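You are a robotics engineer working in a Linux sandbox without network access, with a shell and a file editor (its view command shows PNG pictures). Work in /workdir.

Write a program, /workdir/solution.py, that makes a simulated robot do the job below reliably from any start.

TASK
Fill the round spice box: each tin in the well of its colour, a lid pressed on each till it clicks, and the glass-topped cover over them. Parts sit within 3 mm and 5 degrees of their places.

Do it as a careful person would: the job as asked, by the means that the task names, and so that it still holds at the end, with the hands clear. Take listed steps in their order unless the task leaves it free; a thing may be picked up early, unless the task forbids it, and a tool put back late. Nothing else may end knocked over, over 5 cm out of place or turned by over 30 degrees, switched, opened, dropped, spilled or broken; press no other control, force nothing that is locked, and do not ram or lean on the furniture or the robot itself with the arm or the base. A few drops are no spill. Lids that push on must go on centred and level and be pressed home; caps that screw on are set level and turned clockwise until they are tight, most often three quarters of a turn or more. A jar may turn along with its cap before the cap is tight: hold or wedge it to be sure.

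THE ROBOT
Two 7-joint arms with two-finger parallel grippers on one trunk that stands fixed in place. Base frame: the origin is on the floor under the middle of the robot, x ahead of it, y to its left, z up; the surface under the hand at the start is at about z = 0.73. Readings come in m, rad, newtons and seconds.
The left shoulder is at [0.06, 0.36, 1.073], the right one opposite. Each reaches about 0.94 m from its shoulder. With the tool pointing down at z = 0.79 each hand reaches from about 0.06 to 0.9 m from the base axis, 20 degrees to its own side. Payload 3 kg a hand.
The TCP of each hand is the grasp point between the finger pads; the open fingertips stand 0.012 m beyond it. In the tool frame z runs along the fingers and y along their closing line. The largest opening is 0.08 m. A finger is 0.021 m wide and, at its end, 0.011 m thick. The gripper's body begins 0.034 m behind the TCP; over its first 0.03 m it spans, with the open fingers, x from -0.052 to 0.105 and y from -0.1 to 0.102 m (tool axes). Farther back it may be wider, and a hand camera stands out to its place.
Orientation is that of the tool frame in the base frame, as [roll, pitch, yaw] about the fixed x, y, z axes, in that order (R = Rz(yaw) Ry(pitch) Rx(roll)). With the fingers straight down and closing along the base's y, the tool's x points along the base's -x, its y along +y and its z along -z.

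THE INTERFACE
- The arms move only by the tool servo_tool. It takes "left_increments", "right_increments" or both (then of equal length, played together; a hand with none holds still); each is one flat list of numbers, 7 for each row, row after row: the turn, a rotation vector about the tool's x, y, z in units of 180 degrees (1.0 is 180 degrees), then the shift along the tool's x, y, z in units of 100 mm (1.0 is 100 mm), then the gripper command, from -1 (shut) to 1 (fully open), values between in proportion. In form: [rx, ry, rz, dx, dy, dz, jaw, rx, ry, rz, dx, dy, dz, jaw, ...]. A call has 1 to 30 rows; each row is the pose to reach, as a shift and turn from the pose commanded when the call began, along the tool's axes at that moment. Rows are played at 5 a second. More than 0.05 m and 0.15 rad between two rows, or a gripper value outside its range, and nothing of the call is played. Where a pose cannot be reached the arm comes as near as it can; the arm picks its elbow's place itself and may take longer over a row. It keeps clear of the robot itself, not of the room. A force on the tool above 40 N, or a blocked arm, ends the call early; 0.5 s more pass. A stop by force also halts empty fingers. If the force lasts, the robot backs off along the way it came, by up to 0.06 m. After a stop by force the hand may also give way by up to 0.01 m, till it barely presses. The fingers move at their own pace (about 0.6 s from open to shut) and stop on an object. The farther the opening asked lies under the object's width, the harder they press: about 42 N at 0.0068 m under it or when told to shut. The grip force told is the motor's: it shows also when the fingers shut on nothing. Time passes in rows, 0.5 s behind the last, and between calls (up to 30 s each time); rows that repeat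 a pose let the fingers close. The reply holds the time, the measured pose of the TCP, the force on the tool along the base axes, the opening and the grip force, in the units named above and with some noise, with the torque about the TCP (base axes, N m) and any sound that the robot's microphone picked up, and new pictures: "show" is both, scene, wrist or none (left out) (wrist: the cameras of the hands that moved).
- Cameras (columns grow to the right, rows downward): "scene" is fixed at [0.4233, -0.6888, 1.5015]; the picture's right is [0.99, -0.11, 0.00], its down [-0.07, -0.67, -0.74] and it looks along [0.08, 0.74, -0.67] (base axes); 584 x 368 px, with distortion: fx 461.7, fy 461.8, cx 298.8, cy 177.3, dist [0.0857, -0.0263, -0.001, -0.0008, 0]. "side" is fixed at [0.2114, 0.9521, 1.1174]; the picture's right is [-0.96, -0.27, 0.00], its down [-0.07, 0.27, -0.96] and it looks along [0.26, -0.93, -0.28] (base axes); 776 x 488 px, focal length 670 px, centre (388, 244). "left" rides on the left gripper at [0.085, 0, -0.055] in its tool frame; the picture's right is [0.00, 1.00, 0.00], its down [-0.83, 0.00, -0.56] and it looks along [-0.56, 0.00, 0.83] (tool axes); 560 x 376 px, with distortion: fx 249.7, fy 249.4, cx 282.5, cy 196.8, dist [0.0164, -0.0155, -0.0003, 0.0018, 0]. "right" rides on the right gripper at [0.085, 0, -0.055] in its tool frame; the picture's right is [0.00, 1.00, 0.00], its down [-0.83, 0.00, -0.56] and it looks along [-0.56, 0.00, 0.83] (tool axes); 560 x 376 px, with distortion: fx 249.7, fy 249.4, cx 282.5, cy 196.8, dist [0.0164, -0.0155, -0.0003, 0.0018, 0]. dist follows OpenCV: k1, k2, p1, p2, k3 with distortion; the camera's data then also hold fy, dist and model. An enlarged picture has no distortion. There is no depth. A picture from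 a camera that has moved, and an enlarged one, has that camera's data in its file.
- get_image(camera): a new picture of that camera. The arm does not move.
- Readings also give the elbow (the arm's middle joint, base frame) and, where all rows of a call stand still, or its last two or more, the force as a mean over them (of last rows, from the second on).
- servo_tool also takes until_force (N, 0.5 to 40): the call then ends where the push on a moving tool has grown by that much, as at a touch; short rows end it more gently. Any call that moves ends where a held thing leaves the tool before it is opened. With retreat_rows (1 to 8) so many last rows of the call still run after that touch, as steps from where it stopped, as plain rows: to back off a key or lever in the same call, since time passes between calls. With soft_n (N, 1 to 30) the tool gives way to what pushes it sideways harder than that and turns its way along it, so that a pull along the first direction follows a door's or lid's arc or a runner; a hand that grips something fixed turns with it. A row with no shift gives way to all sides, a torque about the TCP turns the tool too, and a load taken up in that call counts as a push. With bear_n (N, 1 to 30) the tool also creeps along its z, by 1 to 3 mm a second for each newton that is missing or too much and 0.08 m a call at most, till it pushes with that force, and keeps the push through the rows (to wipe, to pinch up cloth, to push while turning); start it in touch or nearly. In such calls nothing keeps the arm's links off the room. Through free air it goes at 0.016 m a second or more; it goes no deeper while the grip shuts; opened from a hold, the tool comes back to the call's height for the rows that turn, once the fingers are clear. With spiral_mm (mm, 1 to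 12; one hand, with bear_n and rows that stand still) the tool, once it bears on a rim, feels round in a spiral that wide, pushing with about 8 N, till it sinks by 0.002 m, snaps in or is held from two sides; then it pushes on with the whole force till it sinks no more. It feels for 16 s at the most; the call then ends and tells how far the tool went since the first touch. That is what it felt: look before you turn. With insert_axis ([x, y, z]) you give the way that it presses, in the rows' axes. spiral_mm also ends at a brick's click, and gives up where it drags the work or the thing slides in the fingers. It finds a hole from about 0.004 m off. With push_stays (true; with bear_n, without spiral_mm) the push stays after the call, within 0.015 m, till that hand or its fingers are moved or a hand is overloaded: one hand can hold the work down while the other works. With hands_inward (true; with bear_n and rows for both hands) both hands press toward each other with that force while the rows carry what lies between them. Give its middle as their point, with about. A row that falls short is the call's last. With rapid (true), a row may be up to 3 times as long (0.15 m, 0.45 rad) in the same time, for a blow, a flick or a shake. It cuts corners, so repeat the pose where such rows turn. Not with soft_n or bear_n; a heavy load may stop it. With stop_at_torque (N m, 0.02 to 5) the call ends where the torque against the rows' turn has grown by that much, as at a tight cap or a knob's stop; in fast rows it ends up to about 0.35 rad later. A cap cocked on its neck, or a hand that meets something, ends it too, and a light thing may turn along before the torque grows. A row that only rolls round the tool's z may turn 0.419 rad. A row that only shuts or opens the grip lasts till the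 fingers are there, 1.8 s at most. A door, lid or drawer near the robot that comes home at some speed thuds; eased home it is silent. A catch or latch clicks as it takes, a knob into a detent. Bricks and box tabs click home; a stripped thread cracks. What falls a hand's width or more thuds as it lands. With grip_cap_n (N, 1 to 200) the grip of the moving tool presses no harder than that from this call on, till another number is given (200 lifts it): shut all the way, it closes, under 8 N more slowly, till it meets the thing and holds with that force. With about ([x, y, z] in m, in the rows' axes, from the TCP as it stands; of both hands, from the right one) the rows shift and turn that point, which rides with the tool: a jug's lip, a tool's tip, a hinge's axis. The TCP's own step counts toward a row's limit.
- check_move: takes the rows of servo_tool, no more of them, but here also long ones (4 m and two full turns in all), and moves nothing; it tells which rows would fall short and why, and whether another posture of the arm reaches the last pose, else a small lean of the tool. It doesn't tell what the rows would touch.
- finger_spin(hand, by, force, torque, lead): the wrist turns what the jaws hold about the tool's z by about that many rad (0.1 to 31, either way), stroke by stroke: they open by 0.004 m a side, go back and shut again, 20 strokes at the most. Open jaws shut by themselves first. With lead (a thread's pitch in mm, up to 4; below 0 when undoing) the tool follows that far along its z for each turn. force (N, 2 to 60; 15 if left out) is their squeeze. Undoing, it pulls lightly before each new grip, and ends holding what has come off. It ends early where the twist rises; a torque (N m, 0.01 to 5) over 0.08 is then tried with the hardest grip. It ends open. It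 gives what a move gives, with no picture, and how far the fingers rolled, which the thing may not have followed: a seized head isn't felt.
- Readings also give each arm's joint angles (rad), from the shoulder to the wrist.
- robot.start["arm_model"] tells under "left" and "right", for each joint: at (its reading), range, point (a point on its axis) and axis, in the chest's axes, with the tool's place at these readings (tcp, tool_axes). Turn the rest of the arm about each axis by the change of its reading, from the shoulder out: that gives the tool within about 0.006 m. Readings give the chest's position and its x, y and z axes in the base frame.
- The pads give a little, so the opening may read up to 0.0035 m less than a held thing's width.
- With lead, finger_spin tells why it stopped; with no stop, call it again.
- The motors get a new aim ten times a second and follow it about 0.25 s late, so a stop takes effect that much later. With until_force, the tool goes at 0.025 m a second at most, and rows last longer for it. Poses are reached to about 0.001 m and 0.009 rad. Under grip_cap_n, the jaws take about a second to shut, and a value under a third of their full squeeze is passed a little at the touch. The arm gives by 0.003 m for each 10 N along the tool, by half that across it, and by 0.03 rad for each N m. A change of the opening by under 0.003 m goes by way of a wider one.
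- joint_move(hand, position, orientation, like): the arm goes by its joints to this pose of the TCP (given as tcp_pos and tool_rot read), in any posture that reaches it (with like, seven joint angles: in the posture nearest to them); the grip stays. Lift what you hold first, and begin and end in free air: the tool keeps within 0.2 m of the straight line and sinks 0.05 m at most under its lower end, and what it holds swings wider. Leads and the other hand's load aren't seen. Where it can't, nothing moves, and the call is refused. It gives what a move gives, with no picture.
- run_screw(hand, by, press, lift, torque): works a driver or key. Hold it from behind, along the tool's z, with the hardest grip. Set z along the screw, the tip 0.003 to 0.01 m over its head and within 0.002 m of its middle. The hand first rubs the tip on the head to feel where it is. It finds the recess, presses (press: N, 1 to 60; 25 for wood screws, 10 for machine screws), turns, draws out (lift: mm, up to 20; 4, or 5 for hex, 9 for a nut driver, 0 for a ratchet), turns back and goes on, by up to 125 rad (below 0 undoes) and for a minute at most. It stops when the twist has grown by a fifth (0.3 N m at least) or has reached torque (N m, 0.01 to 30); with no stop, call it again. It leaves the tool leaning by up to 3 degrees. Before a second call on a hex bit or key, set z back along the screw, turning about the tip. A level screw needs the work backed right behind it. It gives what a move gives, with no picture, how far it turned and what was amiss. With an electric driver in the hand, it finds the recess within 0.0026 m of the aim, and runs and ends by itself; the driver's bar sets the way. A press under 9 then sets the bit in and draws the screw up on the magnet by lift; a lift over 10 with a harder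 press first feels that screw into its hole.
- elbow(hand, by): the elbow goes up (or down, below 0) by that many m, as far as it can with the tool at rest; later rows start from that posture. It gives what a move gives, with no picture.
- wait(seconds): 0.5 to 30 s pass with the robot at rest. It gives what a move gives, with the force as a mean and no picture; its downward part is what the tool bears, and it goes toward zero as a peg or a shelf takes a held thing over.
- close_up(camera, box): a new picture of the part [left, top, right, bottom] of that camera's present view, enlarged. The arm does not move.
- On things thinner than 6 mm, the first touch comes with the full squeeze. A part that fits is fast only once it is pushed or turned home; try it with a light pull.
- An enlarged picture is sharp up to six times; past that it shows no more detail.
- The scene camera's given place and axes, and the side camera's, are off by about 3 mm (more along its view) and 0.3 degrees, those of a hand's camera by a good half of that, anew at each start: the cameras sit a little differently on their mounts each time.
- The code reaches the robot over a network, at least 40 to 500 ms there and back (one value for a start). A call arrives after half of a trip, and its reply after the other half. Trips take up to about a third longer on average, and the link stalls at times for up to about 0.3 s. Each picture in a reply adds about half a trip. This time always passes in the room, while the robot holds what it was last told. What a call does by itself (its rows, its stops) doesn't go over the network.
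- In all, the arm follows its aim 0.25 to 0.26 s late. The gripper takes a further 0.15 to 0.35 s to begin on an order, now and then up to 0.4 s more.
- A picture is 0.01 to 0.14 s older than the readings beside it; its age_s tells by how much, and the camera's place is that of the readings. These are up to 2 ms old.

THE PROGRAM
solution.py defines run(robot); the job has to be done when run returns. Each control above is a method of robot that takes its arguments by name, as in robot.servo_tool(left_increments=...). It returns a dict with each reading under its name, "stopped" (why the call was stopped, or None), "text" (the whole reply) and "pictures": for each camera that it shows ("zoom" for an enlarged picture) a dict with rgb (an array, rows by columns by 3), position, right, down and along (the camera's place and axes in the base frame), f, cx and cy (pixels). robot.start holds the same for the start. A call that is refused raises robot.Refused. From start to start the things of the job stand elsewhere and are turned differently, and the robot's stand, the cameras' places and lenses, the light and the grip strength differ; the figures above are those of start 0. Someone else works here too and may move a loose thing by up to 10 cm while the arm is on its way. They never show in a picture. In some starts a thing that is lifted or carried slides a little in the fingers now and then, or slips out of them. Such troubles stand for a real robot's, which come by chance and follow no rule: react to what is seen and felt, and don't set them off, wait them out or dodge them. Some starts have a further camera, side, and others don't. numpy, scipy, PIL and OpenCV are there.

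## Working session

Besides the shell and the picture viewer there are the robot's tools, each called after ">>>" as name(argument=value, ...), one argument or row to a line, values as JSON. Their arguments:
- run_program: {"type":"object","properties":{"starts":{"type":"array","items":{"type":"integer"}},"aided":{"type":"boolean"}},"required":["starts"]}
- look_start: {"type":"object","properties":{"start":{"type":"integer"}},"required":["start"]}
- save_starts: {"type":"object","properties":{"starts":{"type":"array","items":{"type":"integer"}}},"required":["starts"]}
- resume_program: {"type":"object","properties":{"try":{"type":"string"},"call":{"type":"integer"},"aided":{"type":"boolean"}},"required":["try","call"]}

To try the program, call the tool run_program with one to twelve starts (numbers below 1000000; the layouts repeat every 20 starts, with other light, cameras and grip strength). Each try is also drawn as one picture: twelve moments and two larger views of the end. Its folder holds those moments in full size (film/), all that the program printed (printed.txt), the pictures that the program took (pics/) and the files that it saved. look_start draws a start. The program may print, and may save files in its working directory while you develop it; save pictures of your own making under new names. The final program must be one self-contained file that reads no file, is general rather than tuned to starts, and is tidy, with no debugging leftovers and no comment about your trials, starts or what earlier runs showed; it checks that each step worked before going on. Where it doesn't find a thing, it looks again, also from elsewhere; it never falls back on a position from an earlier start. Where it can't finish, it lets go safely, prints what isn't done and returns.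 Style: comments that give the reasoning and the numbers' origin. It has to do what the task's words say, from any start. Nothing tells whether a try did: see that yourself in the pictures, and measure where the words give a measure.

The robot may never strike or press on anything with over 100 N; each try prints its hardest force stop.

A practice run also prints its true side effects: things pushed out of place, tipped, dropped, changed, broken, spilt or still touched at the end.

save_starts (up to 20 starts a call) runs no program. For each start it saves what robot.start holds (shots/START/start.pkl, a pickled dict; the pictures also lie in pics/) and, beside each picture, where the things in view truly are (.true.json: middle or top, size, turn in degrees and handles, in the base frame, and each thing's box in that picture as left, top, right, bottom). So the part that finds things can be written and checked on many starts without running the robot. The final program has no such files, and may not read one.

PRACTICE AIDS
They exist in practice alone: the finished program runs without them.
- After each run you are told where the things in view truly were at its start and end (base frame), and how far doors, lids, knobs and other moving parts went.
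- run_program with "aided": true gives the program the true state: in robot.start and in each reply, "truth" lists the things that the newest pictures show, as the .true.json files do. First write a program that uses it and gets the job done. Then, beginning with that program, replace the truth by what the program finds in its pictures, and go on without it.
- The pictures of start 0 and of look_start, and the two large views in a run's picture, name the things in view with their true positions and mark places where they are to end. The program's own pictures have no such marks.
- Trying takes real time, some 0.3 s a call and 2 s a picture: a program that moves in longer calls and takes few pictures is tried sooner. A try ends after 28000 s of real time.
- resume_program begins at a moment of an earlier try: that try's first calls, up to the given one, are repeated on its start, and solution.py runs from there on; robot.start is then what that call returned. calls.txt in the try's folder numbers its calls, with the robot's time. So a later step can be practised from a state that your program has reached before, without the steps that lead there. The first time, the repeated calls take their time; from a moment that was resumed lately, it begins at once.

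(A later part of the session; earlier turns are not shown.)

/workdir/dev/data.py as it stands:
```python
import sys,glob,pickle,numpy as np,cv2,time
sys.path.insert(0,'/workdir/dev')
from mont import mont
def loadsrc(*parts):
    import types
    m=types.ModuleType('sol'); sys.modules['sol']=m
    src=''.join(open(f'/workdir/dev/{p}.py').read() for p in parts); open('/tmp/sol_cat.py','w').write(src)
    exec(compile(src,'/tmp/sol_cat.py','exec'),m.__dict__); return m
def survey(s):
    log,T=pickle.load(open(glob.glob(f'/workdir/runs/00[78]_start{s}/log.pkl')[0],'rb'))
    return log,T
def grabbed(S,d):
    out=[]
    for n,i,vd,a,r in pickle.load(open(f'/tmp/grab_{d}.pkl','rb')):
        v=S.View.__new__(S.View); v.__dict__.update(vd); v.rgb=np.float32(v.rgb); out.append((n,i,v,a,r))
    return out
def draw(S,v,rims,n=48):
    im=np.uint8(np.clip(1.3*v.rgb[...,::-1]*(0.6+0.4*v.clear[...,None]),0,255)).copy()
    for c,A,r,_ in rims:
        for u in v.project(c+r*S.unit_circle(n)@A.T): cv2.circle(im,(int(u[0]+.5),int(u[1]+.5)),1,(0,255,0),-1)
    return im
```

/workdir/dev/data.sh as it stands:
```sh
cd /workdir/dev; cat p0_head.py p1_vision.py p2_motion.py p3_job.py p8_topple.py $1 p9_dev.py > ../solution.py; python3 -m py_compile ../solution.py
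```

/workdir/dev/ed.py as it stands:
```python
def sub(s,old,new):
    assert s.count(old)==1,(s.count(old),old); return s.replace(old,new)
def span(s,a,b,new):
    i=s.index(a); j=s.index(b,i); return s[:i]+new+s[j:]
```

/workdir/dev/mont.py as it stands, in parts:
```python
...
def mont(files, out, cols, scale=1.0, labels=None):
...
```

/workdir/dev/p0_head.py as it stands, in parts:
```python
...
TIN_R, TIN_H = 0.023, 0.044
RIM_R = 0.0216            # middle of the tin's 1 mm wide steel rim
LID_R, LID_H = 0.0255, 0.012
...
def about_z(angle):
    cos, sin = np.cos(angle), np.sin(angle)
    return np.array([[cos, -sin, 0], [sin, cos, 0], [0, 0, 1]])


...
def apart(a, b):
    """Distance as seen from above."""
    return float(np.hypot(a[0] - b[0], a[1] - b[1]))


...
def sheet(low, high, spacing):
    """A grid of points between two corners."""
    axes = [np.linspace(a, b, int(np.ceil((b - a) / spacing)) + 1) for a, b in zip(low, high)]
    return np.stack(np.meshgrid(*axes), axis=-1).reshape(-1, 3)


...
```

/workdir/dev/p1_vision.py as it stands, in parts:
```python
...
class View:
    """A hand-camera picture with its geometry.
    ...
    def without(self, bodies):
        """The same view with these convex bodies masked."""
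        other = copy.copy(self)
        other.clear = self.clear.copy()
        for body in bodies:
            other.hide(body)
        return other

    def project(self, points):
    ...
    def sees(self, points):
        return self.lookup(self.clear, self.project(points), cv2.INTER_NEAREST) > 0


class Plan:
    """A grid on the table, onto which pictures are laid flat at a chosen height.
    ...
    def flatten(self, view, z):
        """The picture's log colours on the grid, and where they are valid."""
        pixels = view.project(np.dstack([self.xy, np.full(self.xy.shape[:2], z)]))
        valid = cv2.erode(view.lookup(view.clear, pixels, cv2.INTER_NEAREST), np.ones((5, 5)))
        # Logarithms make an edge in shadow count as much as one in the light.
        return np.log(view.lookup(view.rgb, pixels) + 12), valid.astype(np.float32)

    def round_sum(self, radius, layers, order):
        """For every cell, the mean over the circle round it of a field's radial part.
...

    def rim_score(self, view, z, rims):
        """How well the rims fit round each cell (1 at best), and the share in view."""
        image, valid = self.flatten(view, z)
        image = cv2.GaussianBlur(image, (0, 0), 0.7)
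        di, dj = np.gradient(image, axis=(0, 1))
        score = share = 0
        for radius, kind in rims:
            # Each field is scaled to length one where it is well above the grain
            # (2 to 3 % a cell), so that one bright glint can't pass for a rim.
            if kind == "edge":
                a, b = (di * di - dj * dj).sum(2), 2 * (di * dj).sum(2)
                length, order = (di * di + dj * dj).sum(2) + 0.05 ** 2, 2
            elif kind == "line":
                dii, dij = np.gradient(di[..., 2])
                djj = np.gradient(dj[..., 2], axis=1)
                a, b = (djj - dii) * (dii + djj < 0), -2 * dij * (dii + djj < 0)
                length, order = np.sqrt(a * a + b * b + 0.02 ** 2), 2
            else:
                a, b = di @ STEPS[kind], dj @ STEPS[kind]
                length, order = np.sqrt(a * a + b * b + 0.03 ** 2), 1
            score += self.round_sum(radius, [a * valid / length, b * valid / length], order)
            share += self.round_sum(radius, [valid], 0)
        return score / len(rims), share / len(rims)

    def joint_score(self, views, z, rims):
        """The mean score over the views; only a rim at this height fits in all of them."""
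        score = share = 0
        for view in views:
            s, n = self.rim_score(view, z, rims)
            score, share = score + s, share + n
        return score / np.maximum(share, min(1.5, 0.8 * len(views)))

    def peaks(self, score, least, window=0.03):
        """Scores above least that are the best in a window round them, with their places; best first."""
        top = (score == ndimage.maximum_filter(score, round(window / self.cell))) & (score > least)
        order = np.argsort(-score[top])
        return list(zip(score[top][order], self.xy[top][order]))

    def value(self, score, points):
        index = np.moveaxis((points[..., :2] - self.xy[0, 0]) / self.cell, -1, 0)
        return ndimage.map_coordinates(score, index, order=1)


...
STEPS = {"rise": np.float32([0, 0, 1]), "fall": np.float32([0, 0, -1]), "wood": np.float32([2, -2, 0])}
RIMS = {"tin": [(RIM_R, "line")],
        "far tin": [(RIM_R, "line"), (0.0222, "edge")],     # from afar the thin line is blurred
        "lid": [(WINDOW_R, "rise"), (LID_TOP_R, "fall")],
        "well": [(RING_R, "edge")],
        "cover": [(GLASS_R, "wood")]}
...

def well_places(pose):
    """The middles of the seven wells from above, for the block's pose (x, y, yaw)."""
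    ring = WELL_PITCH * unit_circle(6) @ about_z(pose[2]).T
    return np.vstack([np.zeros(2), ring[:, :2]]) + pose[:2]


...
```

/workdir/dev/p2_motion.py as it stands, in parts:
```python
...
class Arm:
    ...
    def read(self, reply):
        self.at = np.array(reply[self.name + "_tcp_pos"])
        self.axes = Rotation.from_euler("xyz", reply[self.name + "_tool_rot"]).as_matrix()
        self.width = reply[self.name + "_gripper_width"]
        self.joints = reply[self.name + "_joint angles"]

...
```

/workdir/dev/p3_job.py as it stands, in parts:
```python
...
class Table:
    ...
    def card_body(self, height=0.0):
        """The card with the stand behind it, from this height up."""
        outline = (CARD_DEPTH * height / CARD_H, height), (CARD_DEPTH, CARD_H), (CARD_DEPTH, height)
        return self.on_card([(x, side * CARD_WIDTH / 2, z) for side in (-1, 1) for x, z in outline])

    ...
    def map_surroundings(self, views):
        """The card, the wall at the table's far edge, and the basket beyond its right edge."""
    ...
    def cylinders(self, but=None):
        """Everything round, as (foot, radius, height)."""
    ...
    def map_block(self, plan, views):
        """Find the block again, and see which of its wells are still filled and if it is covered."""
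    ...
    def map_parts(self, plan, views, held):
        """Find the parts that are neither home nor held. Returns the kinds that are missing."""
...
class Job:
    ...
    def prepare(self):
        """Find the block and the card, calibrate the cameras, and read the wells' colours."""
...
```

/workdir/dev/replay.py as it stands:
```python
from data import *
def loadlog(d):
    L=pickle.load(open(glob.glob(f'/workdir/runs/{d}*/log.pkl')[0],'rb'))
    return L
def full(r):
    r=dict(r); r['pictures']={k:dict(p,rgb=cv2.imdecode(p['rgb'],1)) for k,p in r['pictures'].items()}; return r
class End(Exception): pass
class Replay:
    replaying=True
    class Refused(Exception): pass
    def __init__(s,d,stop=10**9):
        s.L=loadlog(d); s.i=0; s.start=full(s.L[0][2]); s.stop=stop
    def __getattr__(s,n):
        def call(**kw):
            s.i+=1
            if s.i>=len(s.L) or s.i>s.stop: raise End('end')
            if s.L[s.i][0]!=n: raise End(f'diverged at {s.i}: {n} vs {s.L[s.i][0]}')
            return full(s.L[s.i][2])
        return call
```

```bash
cd /workdir && for s in 21 22 23; do echo == $s; sed -n '/TRUTH/,$p' runs/029_start$s/notes.txt | grep -v "  miss\|block\|shade\|load " | cut -c1-130; done
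```

```text
== 21
343 #183 TRUTH green [611.00 20.00 753.00] 62.14 [4.17 8.26 0.21]
343 #183 TRUTH blue [452.00 152.00 753.00] 10.46 [10.17 -1.48 0.21]
343 #183 TRUTH red [657.00 207.00 753.00] 73.60 [2.70 6.52 0.21]
343 #183 TRUTH purple [563.00 115.00 753.00] 42.73 [6.92 3.28 0.21]
343 #183 FETCH green
355 #185 grip tin green [0.621 0.039] left [-117.86 11.46] 3.34 0
360 #187 seen [0.00 0.00]
367 #190 gripped [11.54 -0.04 3.40] 44.20
369 #191 TROUBLE there is no room to stand a tin down
371 #192 FETCH blue
371 #193 grip tin blue [0.474 0.156] left [-169.54 0.00] 9.86 0
374 #195 seen [0.00 0.00]
381 #198 gripped [10.14 0.30 5.22] 44.30
382 #199 TROUBLE there is no room to stand a tin down
385 #200 FETCH red
385 #201 grip tin red [0.663 0.228] left [-106.40 31.51] 10.61 0
389 #202 HEARD heard: thud
389 #203 seen [0.00 0.00]
398 #206 gripped [10.96 0.24 -1.25] 44.70
399 #207 stand down [597.08 241.14] 0.00
411 #210   stood True [0.37 -0.36 0.82]
414 #213 grip tin red [0.597 0.241] left [0.000 0.000] 26.79 0
417 #215 seen [-0.38 -0.65]
423 #218 gripped [0.34 0.04 -5.28] 44.10
439 #225   press True False [0.30 0.04 0.25]
442 #228 left at [-0.53 -0.27]
442 #228 FETCH purple
442 #229 grip tin purple [0.579 0.130] left [-137.27 31.51] 13.11 0
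447 #231 seen [0.00 0.00]
456 #234 gripped [11.06 -0.24 -1.03] 44.40
458 #235 stand down [597.08 241.14] 0.00
471 #238   stood True [0.35 -0.15 0.78]
474 #241 grip tin purple [0.597 0.241] left [0.000 0.000] 29.00 0
477 #243 seen [-0.87 -0.50]
483 #246 gripped [-0.45 -0.12 -4.39] 44.10
498 #253   press True False [0.13 0.16 0.66]
501 #256 left at [-0.38 0.18]
== 22
381 #172 TRUTH purple [585.00 -13.00 753.00] 45.29 [7.36 4.42 -0.39]
381 #172 TRUTH red [439.00 345.00 753.00] 43.54 [6.95 1.86 -0.39]
381 #172 TRUTH blue [573.00 188.00 753.00] -18.72 [4.49 -1.30 -0.39]
381 #172 TRUTH green [446.00 263.00 753.00] 2.34 [6.65 3.47 -0.39]
381 #172 FETCH purple
396 #175 unwound right [-0.46 -0.61 -0.02 2.77 -0.02 0.99 -0.47]
396 #176 grip tin purple [0.600 0.003] left [-134.71 31.51] 6.67 0
402 #178 seen [0.00 0.00]
412 #181 gripped [10.83 -0.15 -0.78] 44.50
414 #182 TROUBLE there is no room to stand a tin down
416 #183 FETCH red
416 #184 grip tin red [0.455 0.360] left [-136.46 22.92] 6.19 0
422 #186 seen [0.00 0.00]
431 #189 gripped [11.62 -0.18 0.97] 44.40
433 #190 TROUBLE there is no room to stand a tin down
436 #191 FETCH blue
436 #192 grip tin blue [0.594 0.181] left [-18.72 -34.38] 4.95 0
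442 #193 HEARD heard: thud
442 #194 seen [0.00 0.00]
450 #197 gripped [-11.65 -0.54 -1.88] 44.60
452 #198 TROUBLE there is no room to stand a tin down
454 #199 FETCH green
454 #200 grip tin green [0.468 0.264] left [2.34 -34.38] 7.42 0
459 #201 HEARD heard: thud
459 #202 seen [0.00 0.00]
464 #204 TROUBLE the hand touched something beside a tin
== 23
413 #184 TRUTH white [536.00 56.00 753.00] 61.14 [-1.78 12.18 1.03]
413 #184 TRUTH yellow [330.00 207.00 753.00] -71.02 [3.18 -6.32 1.03]
413 #184 TRUTH black [513.00 293.00 753.00] 27.41 [3.86 1.79 0.20]
413 #184 TRUTH green [519.00 -66.00 753.00] -15.74 [10.03 -2.99 0.20]
413 #184 FETCH white
426 #186 grip tin white [0.547 0.075] left [-118.86 22.92] 1.92 0
431 #188 seen [0.00 0.00]
440 #191 gripped [11.22 -0.51 0.69] 45.20
442 #192 TROUBLE there is no room to stand a tin down
445 #193 FETCH yellow
445 #194 grip tin yellow [0.337 0.186] left [-71.02 -22.92] 10.02 0
451 #195 HEARD heard: thud
451 #196 seen [0.00 0.00]
458 #199 gripped [-11.35 -0.30 1.06] 44.50
460 #200 TROUBLE there is no room to stand a tin down
462 #201 FETCH black
462 #202 grip tin black [0.533 0.303] left [-152.59 22.92] 12.83 0
468 #204 seen [0.00 0.00]
477 #207 gripped [11.25 0.09 0.55] 44.50
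479 #208 TROUBLE there is no room to stand a tin down
481 #209 FETCH green
488 #211 grip tin green [0.540 -0.072] right [-15.74 -34.38] 6.88 0
493 #213 seen [0.00 0.00]
500 #216 gripped [-11.23 -0.34 -0.98] 45.50
502 #217 stand down [604.00 -82.40] 0.00
512 #220   stood True [-0.17 -0.17 9.34]
515 #223 grip tin green [0.604 -0.083] right [0.000 0.000] 14.49 0
522 #225 unwound right [-0.46 -0.61 -0.03 2.77 -0.02 0.99 -0.47]
526 #227 seen [-5.48 2.89]
534 #230 gripped [0.44 0.31 -5.57] 44.40
550 #237   press True False [0.02 0.54 0.87]
552 #240 left at [0.01 -0.64]
```

```bash
cd /workdir/dev && cat > fall.py <<'E'
from replay import *
import re,os
def cases(S,d):
    """table, mounts, list of survey view sets, fallen truths, close views"""
    S.note=lambda *a:None
    notes=open(f'/workdir/runs/{d}/notes.txt').read().split('\n')
    R=Replay(d); job=S.Job(R); job.prepare()
    mounts={a.name:a.mount for a in job.arms}
    n0=[int(l.split()[1][1:]) for l in notes if l.endswith('SURVEY')][0]
    n1=[int(l.split()[1][1:]) for l in notes if 'TRUTH' in l][0]
    V=[]
    for n,kw,r in R.L[n0+1:n1+1]:
        if n=='get_image': V.append(S.View(full(r)['pictures'][kw['camera']],mounts[kw['camera']],0.08))
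    T=[]
    for l in notes:
        m=re.search(r'TRUTH (\w+) \[(\S+) (\S+) \S+\] (\S+)',l)
        if m: T.append((m[1],np.array([float(m[2]),float(m[3])])/1000,np.radians(float(m[4]))))
    # true yaw gives the heading up to half a turn
    for k,(c,xy,h) in enumerate(T):
        t=[x for _,_,r in R.L[:n1+1] for x in (r.get('truth') or []) if x['name'].startswith(c)][-1]
        e=(np.radians(t['yaw']+90)-h+np.pi/2)%np.pi-np.pi/2
        T[k]=(c,xy,h+e)
    close=[]; col=None
    for i,l in enumerate(notes):
        if 'FETCH' in l: col=l.split()[-1]
        elif ' seen ' in l and col:
            n,kw,r=R.L[int(l.split()[1][1:])]
            close.append((col,S.View(full(r)['pictures']['zoom'],mounts[kw['camera']],0.058))); col=None
    return job.table,[V[k:k+10] for k in range(0,len(V),10)],T,close
if __name__=='__main__':
    S=loadsrc('p0_head','p1_vision','p2_motion','p3_job')
    ims=[];crops=[]
    for d in sys.argv[1:]:
        table,sets,T,close=cases(S,d)
        print(d,[(c,np.round(np.degrees(h))) for c,_,h in T])
        for c,v in close:
            ims.append(cv2.resize(np.uint8(np.clip(v.rgb[...,::-1]*1.3,0,255)),(300,200)))
        for c,xy,h in T:
            row=[]
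            for v in sets[0]:
                p=np.array([[*xy,0.753]])
                if v.sees(p)[0] and len(row)<5:
                    u=v.project(p)[0]; row.append(cv2.resize(cv2.getRectSubPix(np.uint8(np.clip(v.rgb[...,::-1]*1.3,0,255)),(60,60),(float(u[0]),float(u[1]))),(120,120),interpolation=cv2.INTER_CUBIC))
            crops+=row+[np.zeros((120,120,3),np.uint8)]*(5-len(row))
    mont(ims,'m0.png',4); mont(crops,'m1.png',10)
    cv2.imwrite('tmp173.png',np.vstack([cv2.imread('m0.png'),cv2.imread('m1.png')]))
E
python3 fall.py 029_start21 029_start22 029_start23
```

```text
029_start21 [('green', np.float64(62.0)), ('blue', np.float64(9.0)), ('red', np.float64(74.0)), ('purple', np.float64(43.0))]
029_start22 [('purple', np.float64(44.0)), ('red', np.float64(44.0)), ('blue', np.float64(-18.0)), ('green', np.float64(3.0))]
029_start23 [('white', np.float64(64.0)), ('yellow', np.float64(-71.0)), ('black', np.float64(27.0)), ('green', np.float64(-25.0))]
```

View /workdir/dev/tmp173.png

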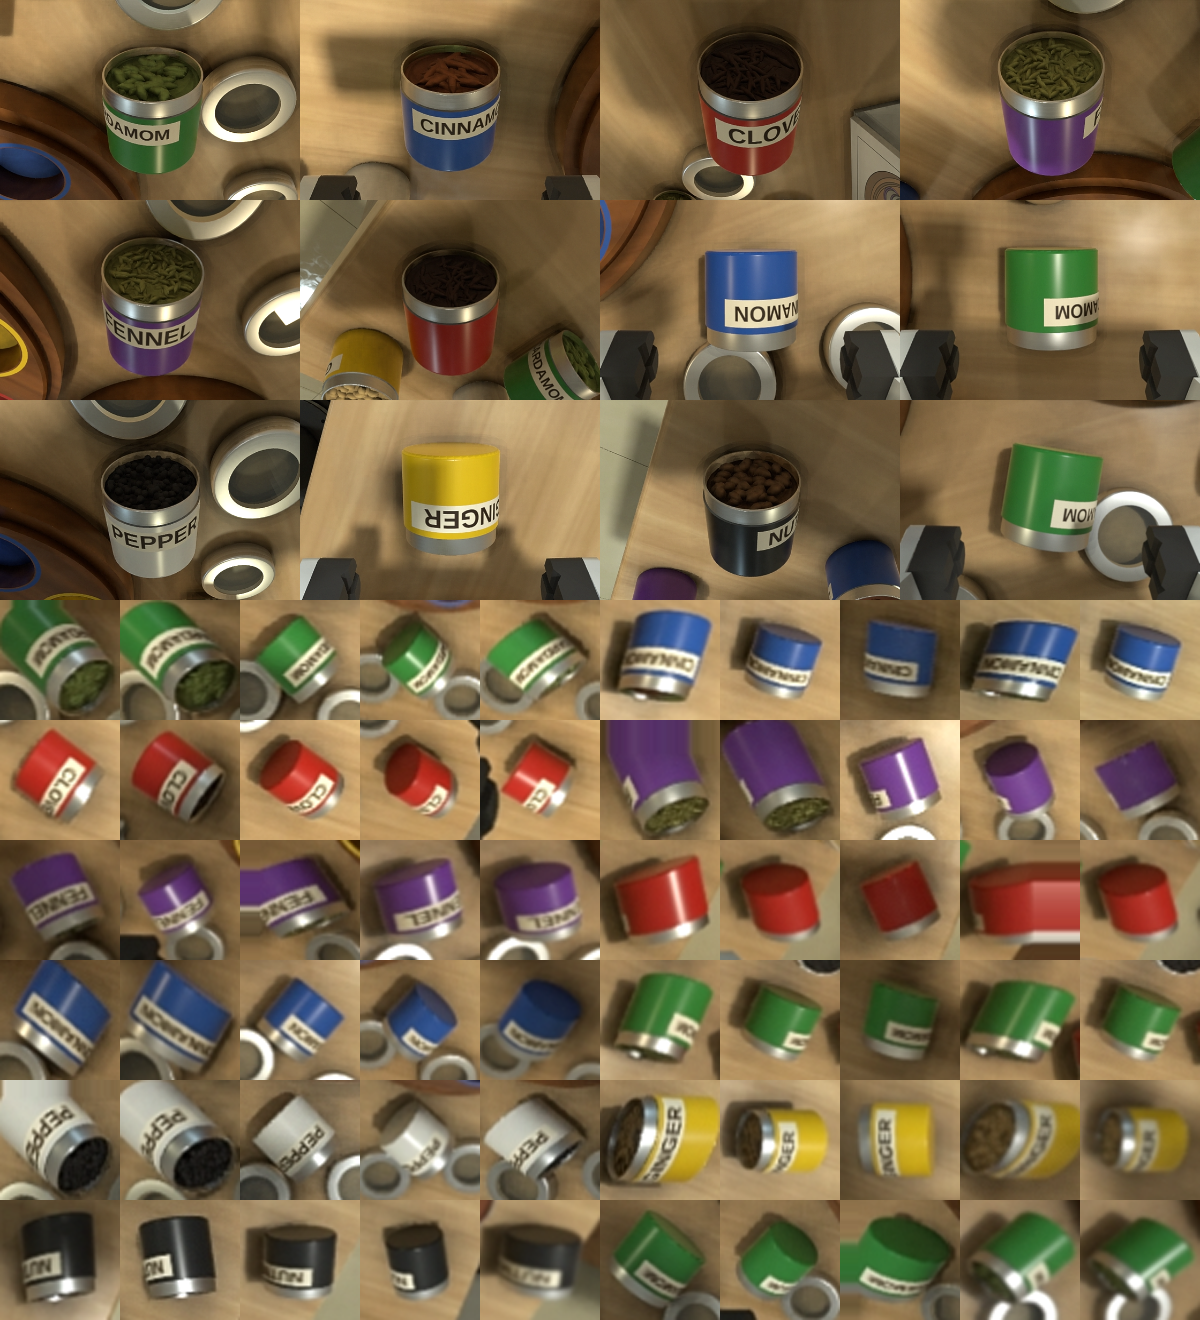

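```bash
cd /workdir/dev && cat > e4.py <<'E'
from ed import *
s=open('p0_head.py').read()
s=sub(s,'''RIM_R = 0.0216 ''','''BAND_H = 0.0365           # above this the tin's wall is bare steel
RIM_R = 0.0216 ''')
open('p0_head.py','w').write(s)
s=open('p1_vision.py').read()
s=span(s,'''    def rim_score(self, view, z, rims):''','''    def joint_score(''','''    def fields(self, view, z, kinds):
        """Where the flattened picture is valid, and for each kind of rim a field and its order."""
        image, valid = self.flatten(view, z)
        image = cv2.GaussianBlur(image, (0, 0), 0.7)
        di, dj = np.gradient(image, axis=(0, 1))
        fields = []
        for kind in kinds:
            # Each field is scaled to length one where it is well above the grain
            # (2 to 3 % a cell), so that one bright glint can't pass for a rim.
            if kind == "edge":
                a, b = (di * di - dj * dj).sum(2), 2 * (di * dj).sum(2)
                length, order = (di * di + dj * dj).sum(2) + 0.05 ** 2, 2
            elif kind == "line":
                dii, dij = np.gradient(di[..., 2])
                djj = np.gradient(dj[..., 2], axis=1)
                a, b = (djj - dii) * (dii + djj < 0), -2 * dij * (dii + djj < 0)
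                length, order = np.sqrt(a * a + b * b + 0.02 ** 2), 2
            else:
                a, b = di @ STEPS[kind], dj @ STEPS[kind]
                length, order = np.sqrt(a * a + b * b + 0.03 ** 2), 1
            fields.append(([a * valid / length, b * valid / length], order))
        return valid, fields

    def rim_score(self, view, z, rims):
        """How well the rims fit round each cell (1 at best), and the share in view."""
        radii, kinds = zip(*rims)
        valid, fields = self.fields(view, z, kinds)
        return (sum(self.round_sum(radius, *field) for radius, field in zip(radii, fields)) / len(rims),
                sum(self.round_sum(radius, [valid], 0) for radius in radii) / len(rims))

''')
s=sub(s,'''def well_places(pose):''','''def fallen_outline(middles, headings, eye):
    """The edges that tins on their sides show to the eye: foot, band, rim and both sides.

    The result has nine points on each of these five edges, for each tin.
    """
    axis = np.column_stack([np.cos(headings), np.sin(headings), 0 * headings])
    aside = np.cross(axis, eye - middles)
    aside /= np.linalg.norm(aside, axis=1, keepdims=True)
    arc, wall, one = np.linspace(-1.2, 1.2, 9), np.linspace(0.002, BAND_H, 9), np.ones(9)
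    height = np.array([0 * one, BAND_H * one, TIN_H * one, wall, wall])
    angle = np.array([arc, arc, arc, -1.45 * one, 1.45 * one])
    points = np.stack([height - TIN_H / 2, TIN_R * np.sin(angle), TIN_R * np.cos(angle)], axis=-1)
    return middles[:, None, None] + points @ np.stack([axis, aside, np.cross(aside, axis)], axis=1)[:, None]


def find_fallen(views, near, reach, headings):
    """The score (1 at best), top and heading of a tin on its side whose middle is within reach of near."""
    plan = Plan(near[:2] - 0.07, near[:2] + 0.07, 0.0012)
    places = sheet(near - (reach, reach, 0), near + (reach, reach, 0), reach / 8)
    middles, headings = np.repeat(places, len(headings), axis=0), np.tile(headings, len(places))
    score = share = np.zeros((len(middles), 5))
    for view in views:
        valid, [((a, b), _)] = plan.fields(view, near[2], ["edge"])
        if valid.any():
            # The edges are laid flat, along the lines of sight, just as the picture is.
            rays = fallen_outline(middles, headings, view.at) - view.at
            flat = view.at + rays * (near[2] - view.at[2]) / rays[..., 2:]
            points, steps = (flat[:, :, 1:] + flat[:, :, :-1]) / 2, np.diff(flat, axis=2)
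            angle = 2 * np.arctan2(steps[..., 0], -steps[..., 1])
            fit = plan.value(a, points) * np.cos(angle) + plan.value(b, points) * np.sin(angle)
            score, share = score + fit.mean(2), share + plan.value(valid, points).mean(2)
    # The geometric mean wants every edge to fit. That of the band tells which end is open.
    score = np.exp(np.log((score / np.maximum(share, min(1.5, 0.8 * len(views)))).clip(0.05)).mean(1))
    best = score.argmax()
    return score[best], middles[best] + TIN_H / 2 * about_z(headings[best])[:, 0], headings[best]


def well_places(pose):''')
open('p1_vision.py','w').write(s)
E
python3 e4.py; cat > t42.py <<'E'
from fall import *
S=loadsrc('p0_head','p1_vision','p2_motion','p3_job')
H=np.radians(np.arange(-175,181,5))
for d in sys.argv[1:]:
    table,sets,T,close=cases(S,d)
    plan=S.Plan(table.card[:2]-(0.55,0.48),table.card[:2]+(0.2,0.48),0.0015)
    for c,v in close:
        _,xy,h=[t for t in T if t[0]==c][0]
        t=time.time(); s,top,hh=S.find_fallen([v],np.array([*xy+(0.003,-0.002),table.z+0.023]),0.008,h+0.04+np.radians(np.arange(-15,16,3)))
        print('  close',c,round(s,2),np.round((top-0.022*S.about_z(hh)[:,0])[:2]*1000-xy*1000,1),round(np.degrees(hh-h)),round(time.time()-t,1))
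    for views in sets[:2]:
        views=[v.without([table.card_body()]) for v in views]
        table.map_surroundings(views); table.map_block(plan,views); table.map_parts(plan,views,[])
        table.parts=[p for p in table.parts if p.kind!='tin']
        sc=plan.joint_score(views,table.z+0.044,S.RIMS['far tin'])
        print(d)
        for s0,xy in plan.peaks(sc,0.2):
            if not all(S.apart(xy,f)>r+0.017 for f,r,_ in table.cylinders()): continue
            if not (table.spots[:,1].min()-0.04<xy[1]<table.spots[:,1].max()+0.04 and xy[0]>table.card[0]-0.4): continue
            t=time.time(); s,top,h=S.find_fallen(views,np.array([*xy,table.z+0.023]),0.016,H); t=time.time()-t
            mid=top-0.022*S.about_z(h)[:,0]
            c,txy,th=min(T,key=lambda t:S.apart(t[1],xy))
            tag=f'{c} peak off {S.apart(txy,xy)*1000:.0f} err {S.apart(txy,mid)*1000:.1f} {np.degrees((h-th+np.pi)%(2*np.pi)-np.pi):.0f}' if S.apart(txy,xy)<0.035 else ''
            print(f'   {np.round(xy,3)} up {s0:.2f} fallen {s:.2f} {t:.1f}s',tag)
E
python3 t42.py 029_start21 029_start22 029_start23
```

```text
  close green 0.81 [-0.3  1. ] -1 0.0
  close blue 0.77 [-0.3  0.4] 2 0.0
  close red 0.69 [-0.3  1.3] 2 0.0
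  close purple 0.77 [0.6 0. ] -1 0.0
029_start21
   [0.358 0.186] up 0.78 fallen 0.32 1.2s 
   [0.532 0.261] up 0.73 fallen 0.37 1.4s 
   [0.364 0.264] up 0.68 fallen 0.34 0.9s 
   [0.707 0.141] up 0.31 fallen 0.16 1.6s 
   [0.562 0.117] up 0.26 fallen 0.73 1.8s purple peak off 3 err 0.6 2
   [0.742 0.153] up 0.25 fallen 0.18 1.6s 
   [0.649 0.188] up 0.24 fallen 0.48 1.8s red peak off 21 err 9.4 176
   [0.659 0.206] up 0.24 fallen 0.67 1.6s red peak off 2 err 1.1 1
   [ 0.713 -0.235] up 0.22 fallen 0.15 1.3s 
   [0.452 0.147] up 0.22 fallen 0.63 1.4s blue peak off 5 err 1.0 1
   [ 0.337 -0.367] up 0.22 fallen 0.28 0.6s 
   [0.601 0.012] up 0.21 fallen 0.62 1.8s green peak off 13 err 0.5 3
   [0.359 0.153] up 0.21 fallen 0.18 1.1s 
029_start21
   [0.359 0.186] up 0.78 fallen 0.32 1.2s 
   [0.533 0.261] up 0.72 fallen 0.35 1.3s 
   [0.364 0.264] up 0.71 fallen 0.39 1.1s 
   [0.355 0.155] up 0.31 fallen 0.25 1.3s 
   [0.56  0.119] up 0.28 fallen 0.73 1.6s purple peak off 5 err 0.7 2
   [0.652 0.207] up 0.26 fallen 0.68 1.5s red peak off 6 err 0.9 1
   [ 0.329 -0.376] up 0.25 fallen 0.25 0.8s 
   [0.361 0.23 ] up 0.24 fallen 0.29 1.2s 
   [ 0.824 -0.376] up 0.22 fallen 0.22 1.1s 
   [0.433 0.143] up 0.22 fallen 0.58 1.4s blue peak off 21 err 9.2 -179
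   [0.451 0.147] up 0.21 fallen 0.71 1.5s blue peak off 5 err 0.6 1
   [0.604 0.023] up 0.20 fallen 0.58 1.7s green peak off 8 err 1.4 3
  close purple 0.73 [0.6 2. ] -1 0.0
  close red 0.81 [0.6 2.2] -1 0.0
  close blue 0.75 [-0.3  0.4] -1 0.0
  close green 0.79 [-0.3  1.3] -1 0.0
029_start22
   [0.379 0.255] up 0.77 fallen 0.30 1.2s 
   [0.574 0.312] up 0.72 fallen 0.34 1.5s 
   [0.362 0.35 ] up 0.69 fallen 0.34 0.9s 
   [0.44  0.338] up 0.31 fallen 0.69 1.5s red peak off 7 err 0.4 1
   [0.362 0.308] up 0.25 fallen 0.21 1.1s 
   [ 0.581 -0.009] up 0.24 fallen 0.62 1.7s purple peak off 6 err 1.7 1
   [0.446 0.261] up 0.23 fallen 0.57 1.4s green peak off 2 err 1.1 2
   [0.574 0.189] up 0.22 fallen 0.61 1.8s blue peak off 2 err 0.7 3
   [0.445 0.24 ] up 0.21 fallen 0.35 1.5s green peak off 23 err 19.5 177
029_start22
   [0.379 0.255] up 0.81 fallen 0.30 1.3s 
   [0.574 0.312] up 0.75 fallen 0.35 1.4s 
   [0.362 0.35 ] up 0.72 fallen 0.39 1.2s 
   [0.356 0.308] up 0.33 fallen 0.19 1.1s 
   [0.439 0.338] up 0.30 fallen 0.73 1.3s red peak off 7 err 0.6 1
   [ 0.58  -0.009] up 0.22 fallen 0.57 1.8s purple peak off 7 err 1.9 1
   [0.446 0.263] up 0.22 fallen 0.55 1.6s green peak off 0 err 1.3 2
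   [0.68  0.215] up 0.21 fallen 0.12 1.9s 
   [ 0.694 -0.114] up 0.21 fallen 0.15 1.9s 
   [0.566 0.194] up 0.21 fallen 0.60 1.7s blue peak off 9 err 0.7 3
  close white 0.72 [ 1.6 -1. ] -1 0.0
  close yellow 0.73 [0.6 0.4] -1 0.0
  close black 0.8 [ 1.6 -0.6] -1 0.0
  close green 0.67 [-0.3 -0.6] 2 0.0
029_start23
   [0.494 0.195] up 0.76 fallen 0.32 1.5s 
   [0.646 0.273] up 0.73 fallen 0.35 1.5s 
   [0.404 0.308] up 0.69 fallen 0.30 1.4s 
   [ 0.665 -0.201] up 0.36 fallen 0.19 1.3s 
   [ 0.701 -0.216] up 0.33 fallen 0.17 1.3s 
   [0.533 0.056] up 0.30 fallen 0.62 1.7s white peak off 3 err 2.0 1
   [0.332 0.207] up 0.29 fallen 0.69 1.1s yellow peak off 2 err 1.1 1
   [0.337 0.188] up 0.27 fallen 0.50 1.1s yellow peak off 20 err 3.0 1
   [ 0.841 -0.271] up 0.27 fallen 0.14 1.1s 
   [ 0.518 -0.067] up 0.22 fallen 0.62 1.7s green peak off 1 err 1.0 0
   [0.643 0.158] up 0.21 fallen 0.14 1.6s 
029_start23
   [0.646 0.273] up 0.79 fallen 0.40 1.3s 
   [0.494 0.195] up 0.74 fallen 0.36 1.4s 
   [0.404 0.308] up 0.64 fallen 0.29 1.3s 
   [0.331 0.207] up 0.32 fallen 0.67 1.3s yellow peak off 1 err 1.5 1
   [0.532 0.056] up 0.32 fallen 0.61 1.8s white peak off 4 err 2.0 1
   [0.338 0.188] up 0.25 fallen 0.42 1.5s yellow peak off 21 err 3.0 1
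   [0.515 0.284] up 0.24 fallen 0.64 1.3s black peak off 9 err 2.6 -2
   [ 0.52  -0.064] up 0.21 fallen 0.60 1.7s green peak off 2 err 2.0 0
   [ 0.277 -0.289] up 0.21 fallen 0.20 0.9s 
```

```bash
cd /workdir && python3 - <<'E'
import glob,re,collections,numpy as np
D=collections.defaultdict(list); tins=[]
for f in glob.glob('runs/*/notes.txt'):
    s=int(re.search(r'start(\d+)',f)[1]); run=int(f[5:8])
    if run<16: continue
    for l in open(f):
        p=l.split()
        if len(p)==6 and p[2]=='edges': D[s%20].append([float(x) for x in p[3:]])
        m=re.search(r' tin (\d) \[(.*)\]',l)
        if m and int(m[1]) and run<28: tins+=[(float(x),s) for x in m[2].split(',')[:int(m[1])]]
for k in sorted(D):
    a=np.array(D[k]); print(k,len(a),a.min(0),a.max(0))
print(sorted(tins)[:15],len(tins))
E
```

```text
0 1 [ 198.  348. -358.] [ 198.  348. -358.]
1 13 [ 187.  328. -373.] [ 190.  336. -369.]
2 11 [ 198.  344. -361.] [ 201.  351. -355.]
3 6 [ 204.  350. -355.] [ 205.  353. -352.]
4 2 [ 197.  429. -274.] [ 199.  430. -273.]
5 7 [ 209.  347. -359.] [ 211.  349. -357.]
6 1 [ 198.  348. -357.] [ 198.  348. -357.]
7 3 [ 198.  346. -359.] [ 201.  350. -356.]
8 1 [ 203.  322. -381.] [ 203.  322. -381.]
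9 3 [ 195.  342. -364.] [ 196.  343. -361.]
10 2 [ 205.  360. -345.] [ 206.  362. -344.]
12 4 [ 200.  379. -326.] [ 202.  381. -323.]
13 2 [ 202.  329. -372.] [ 203.  332. -370.]
15 5 [ 214.  356. -351.] [ 215.  359. -347.]
19 2 [ 193.  367. -340.] [ 193.  368. -339.]
[(0.45, 75), (0.46, 75), (0.47, 75), (0.47, 95), (0.48, 65), (0.49, 75), (0.49, 75), (0.54, 99), (0.54, 115), (0.55, 65), (0.55, 113), (0.56, 68), (0.56, 144), (0.58, 65), (0.58, 99)] 326
```

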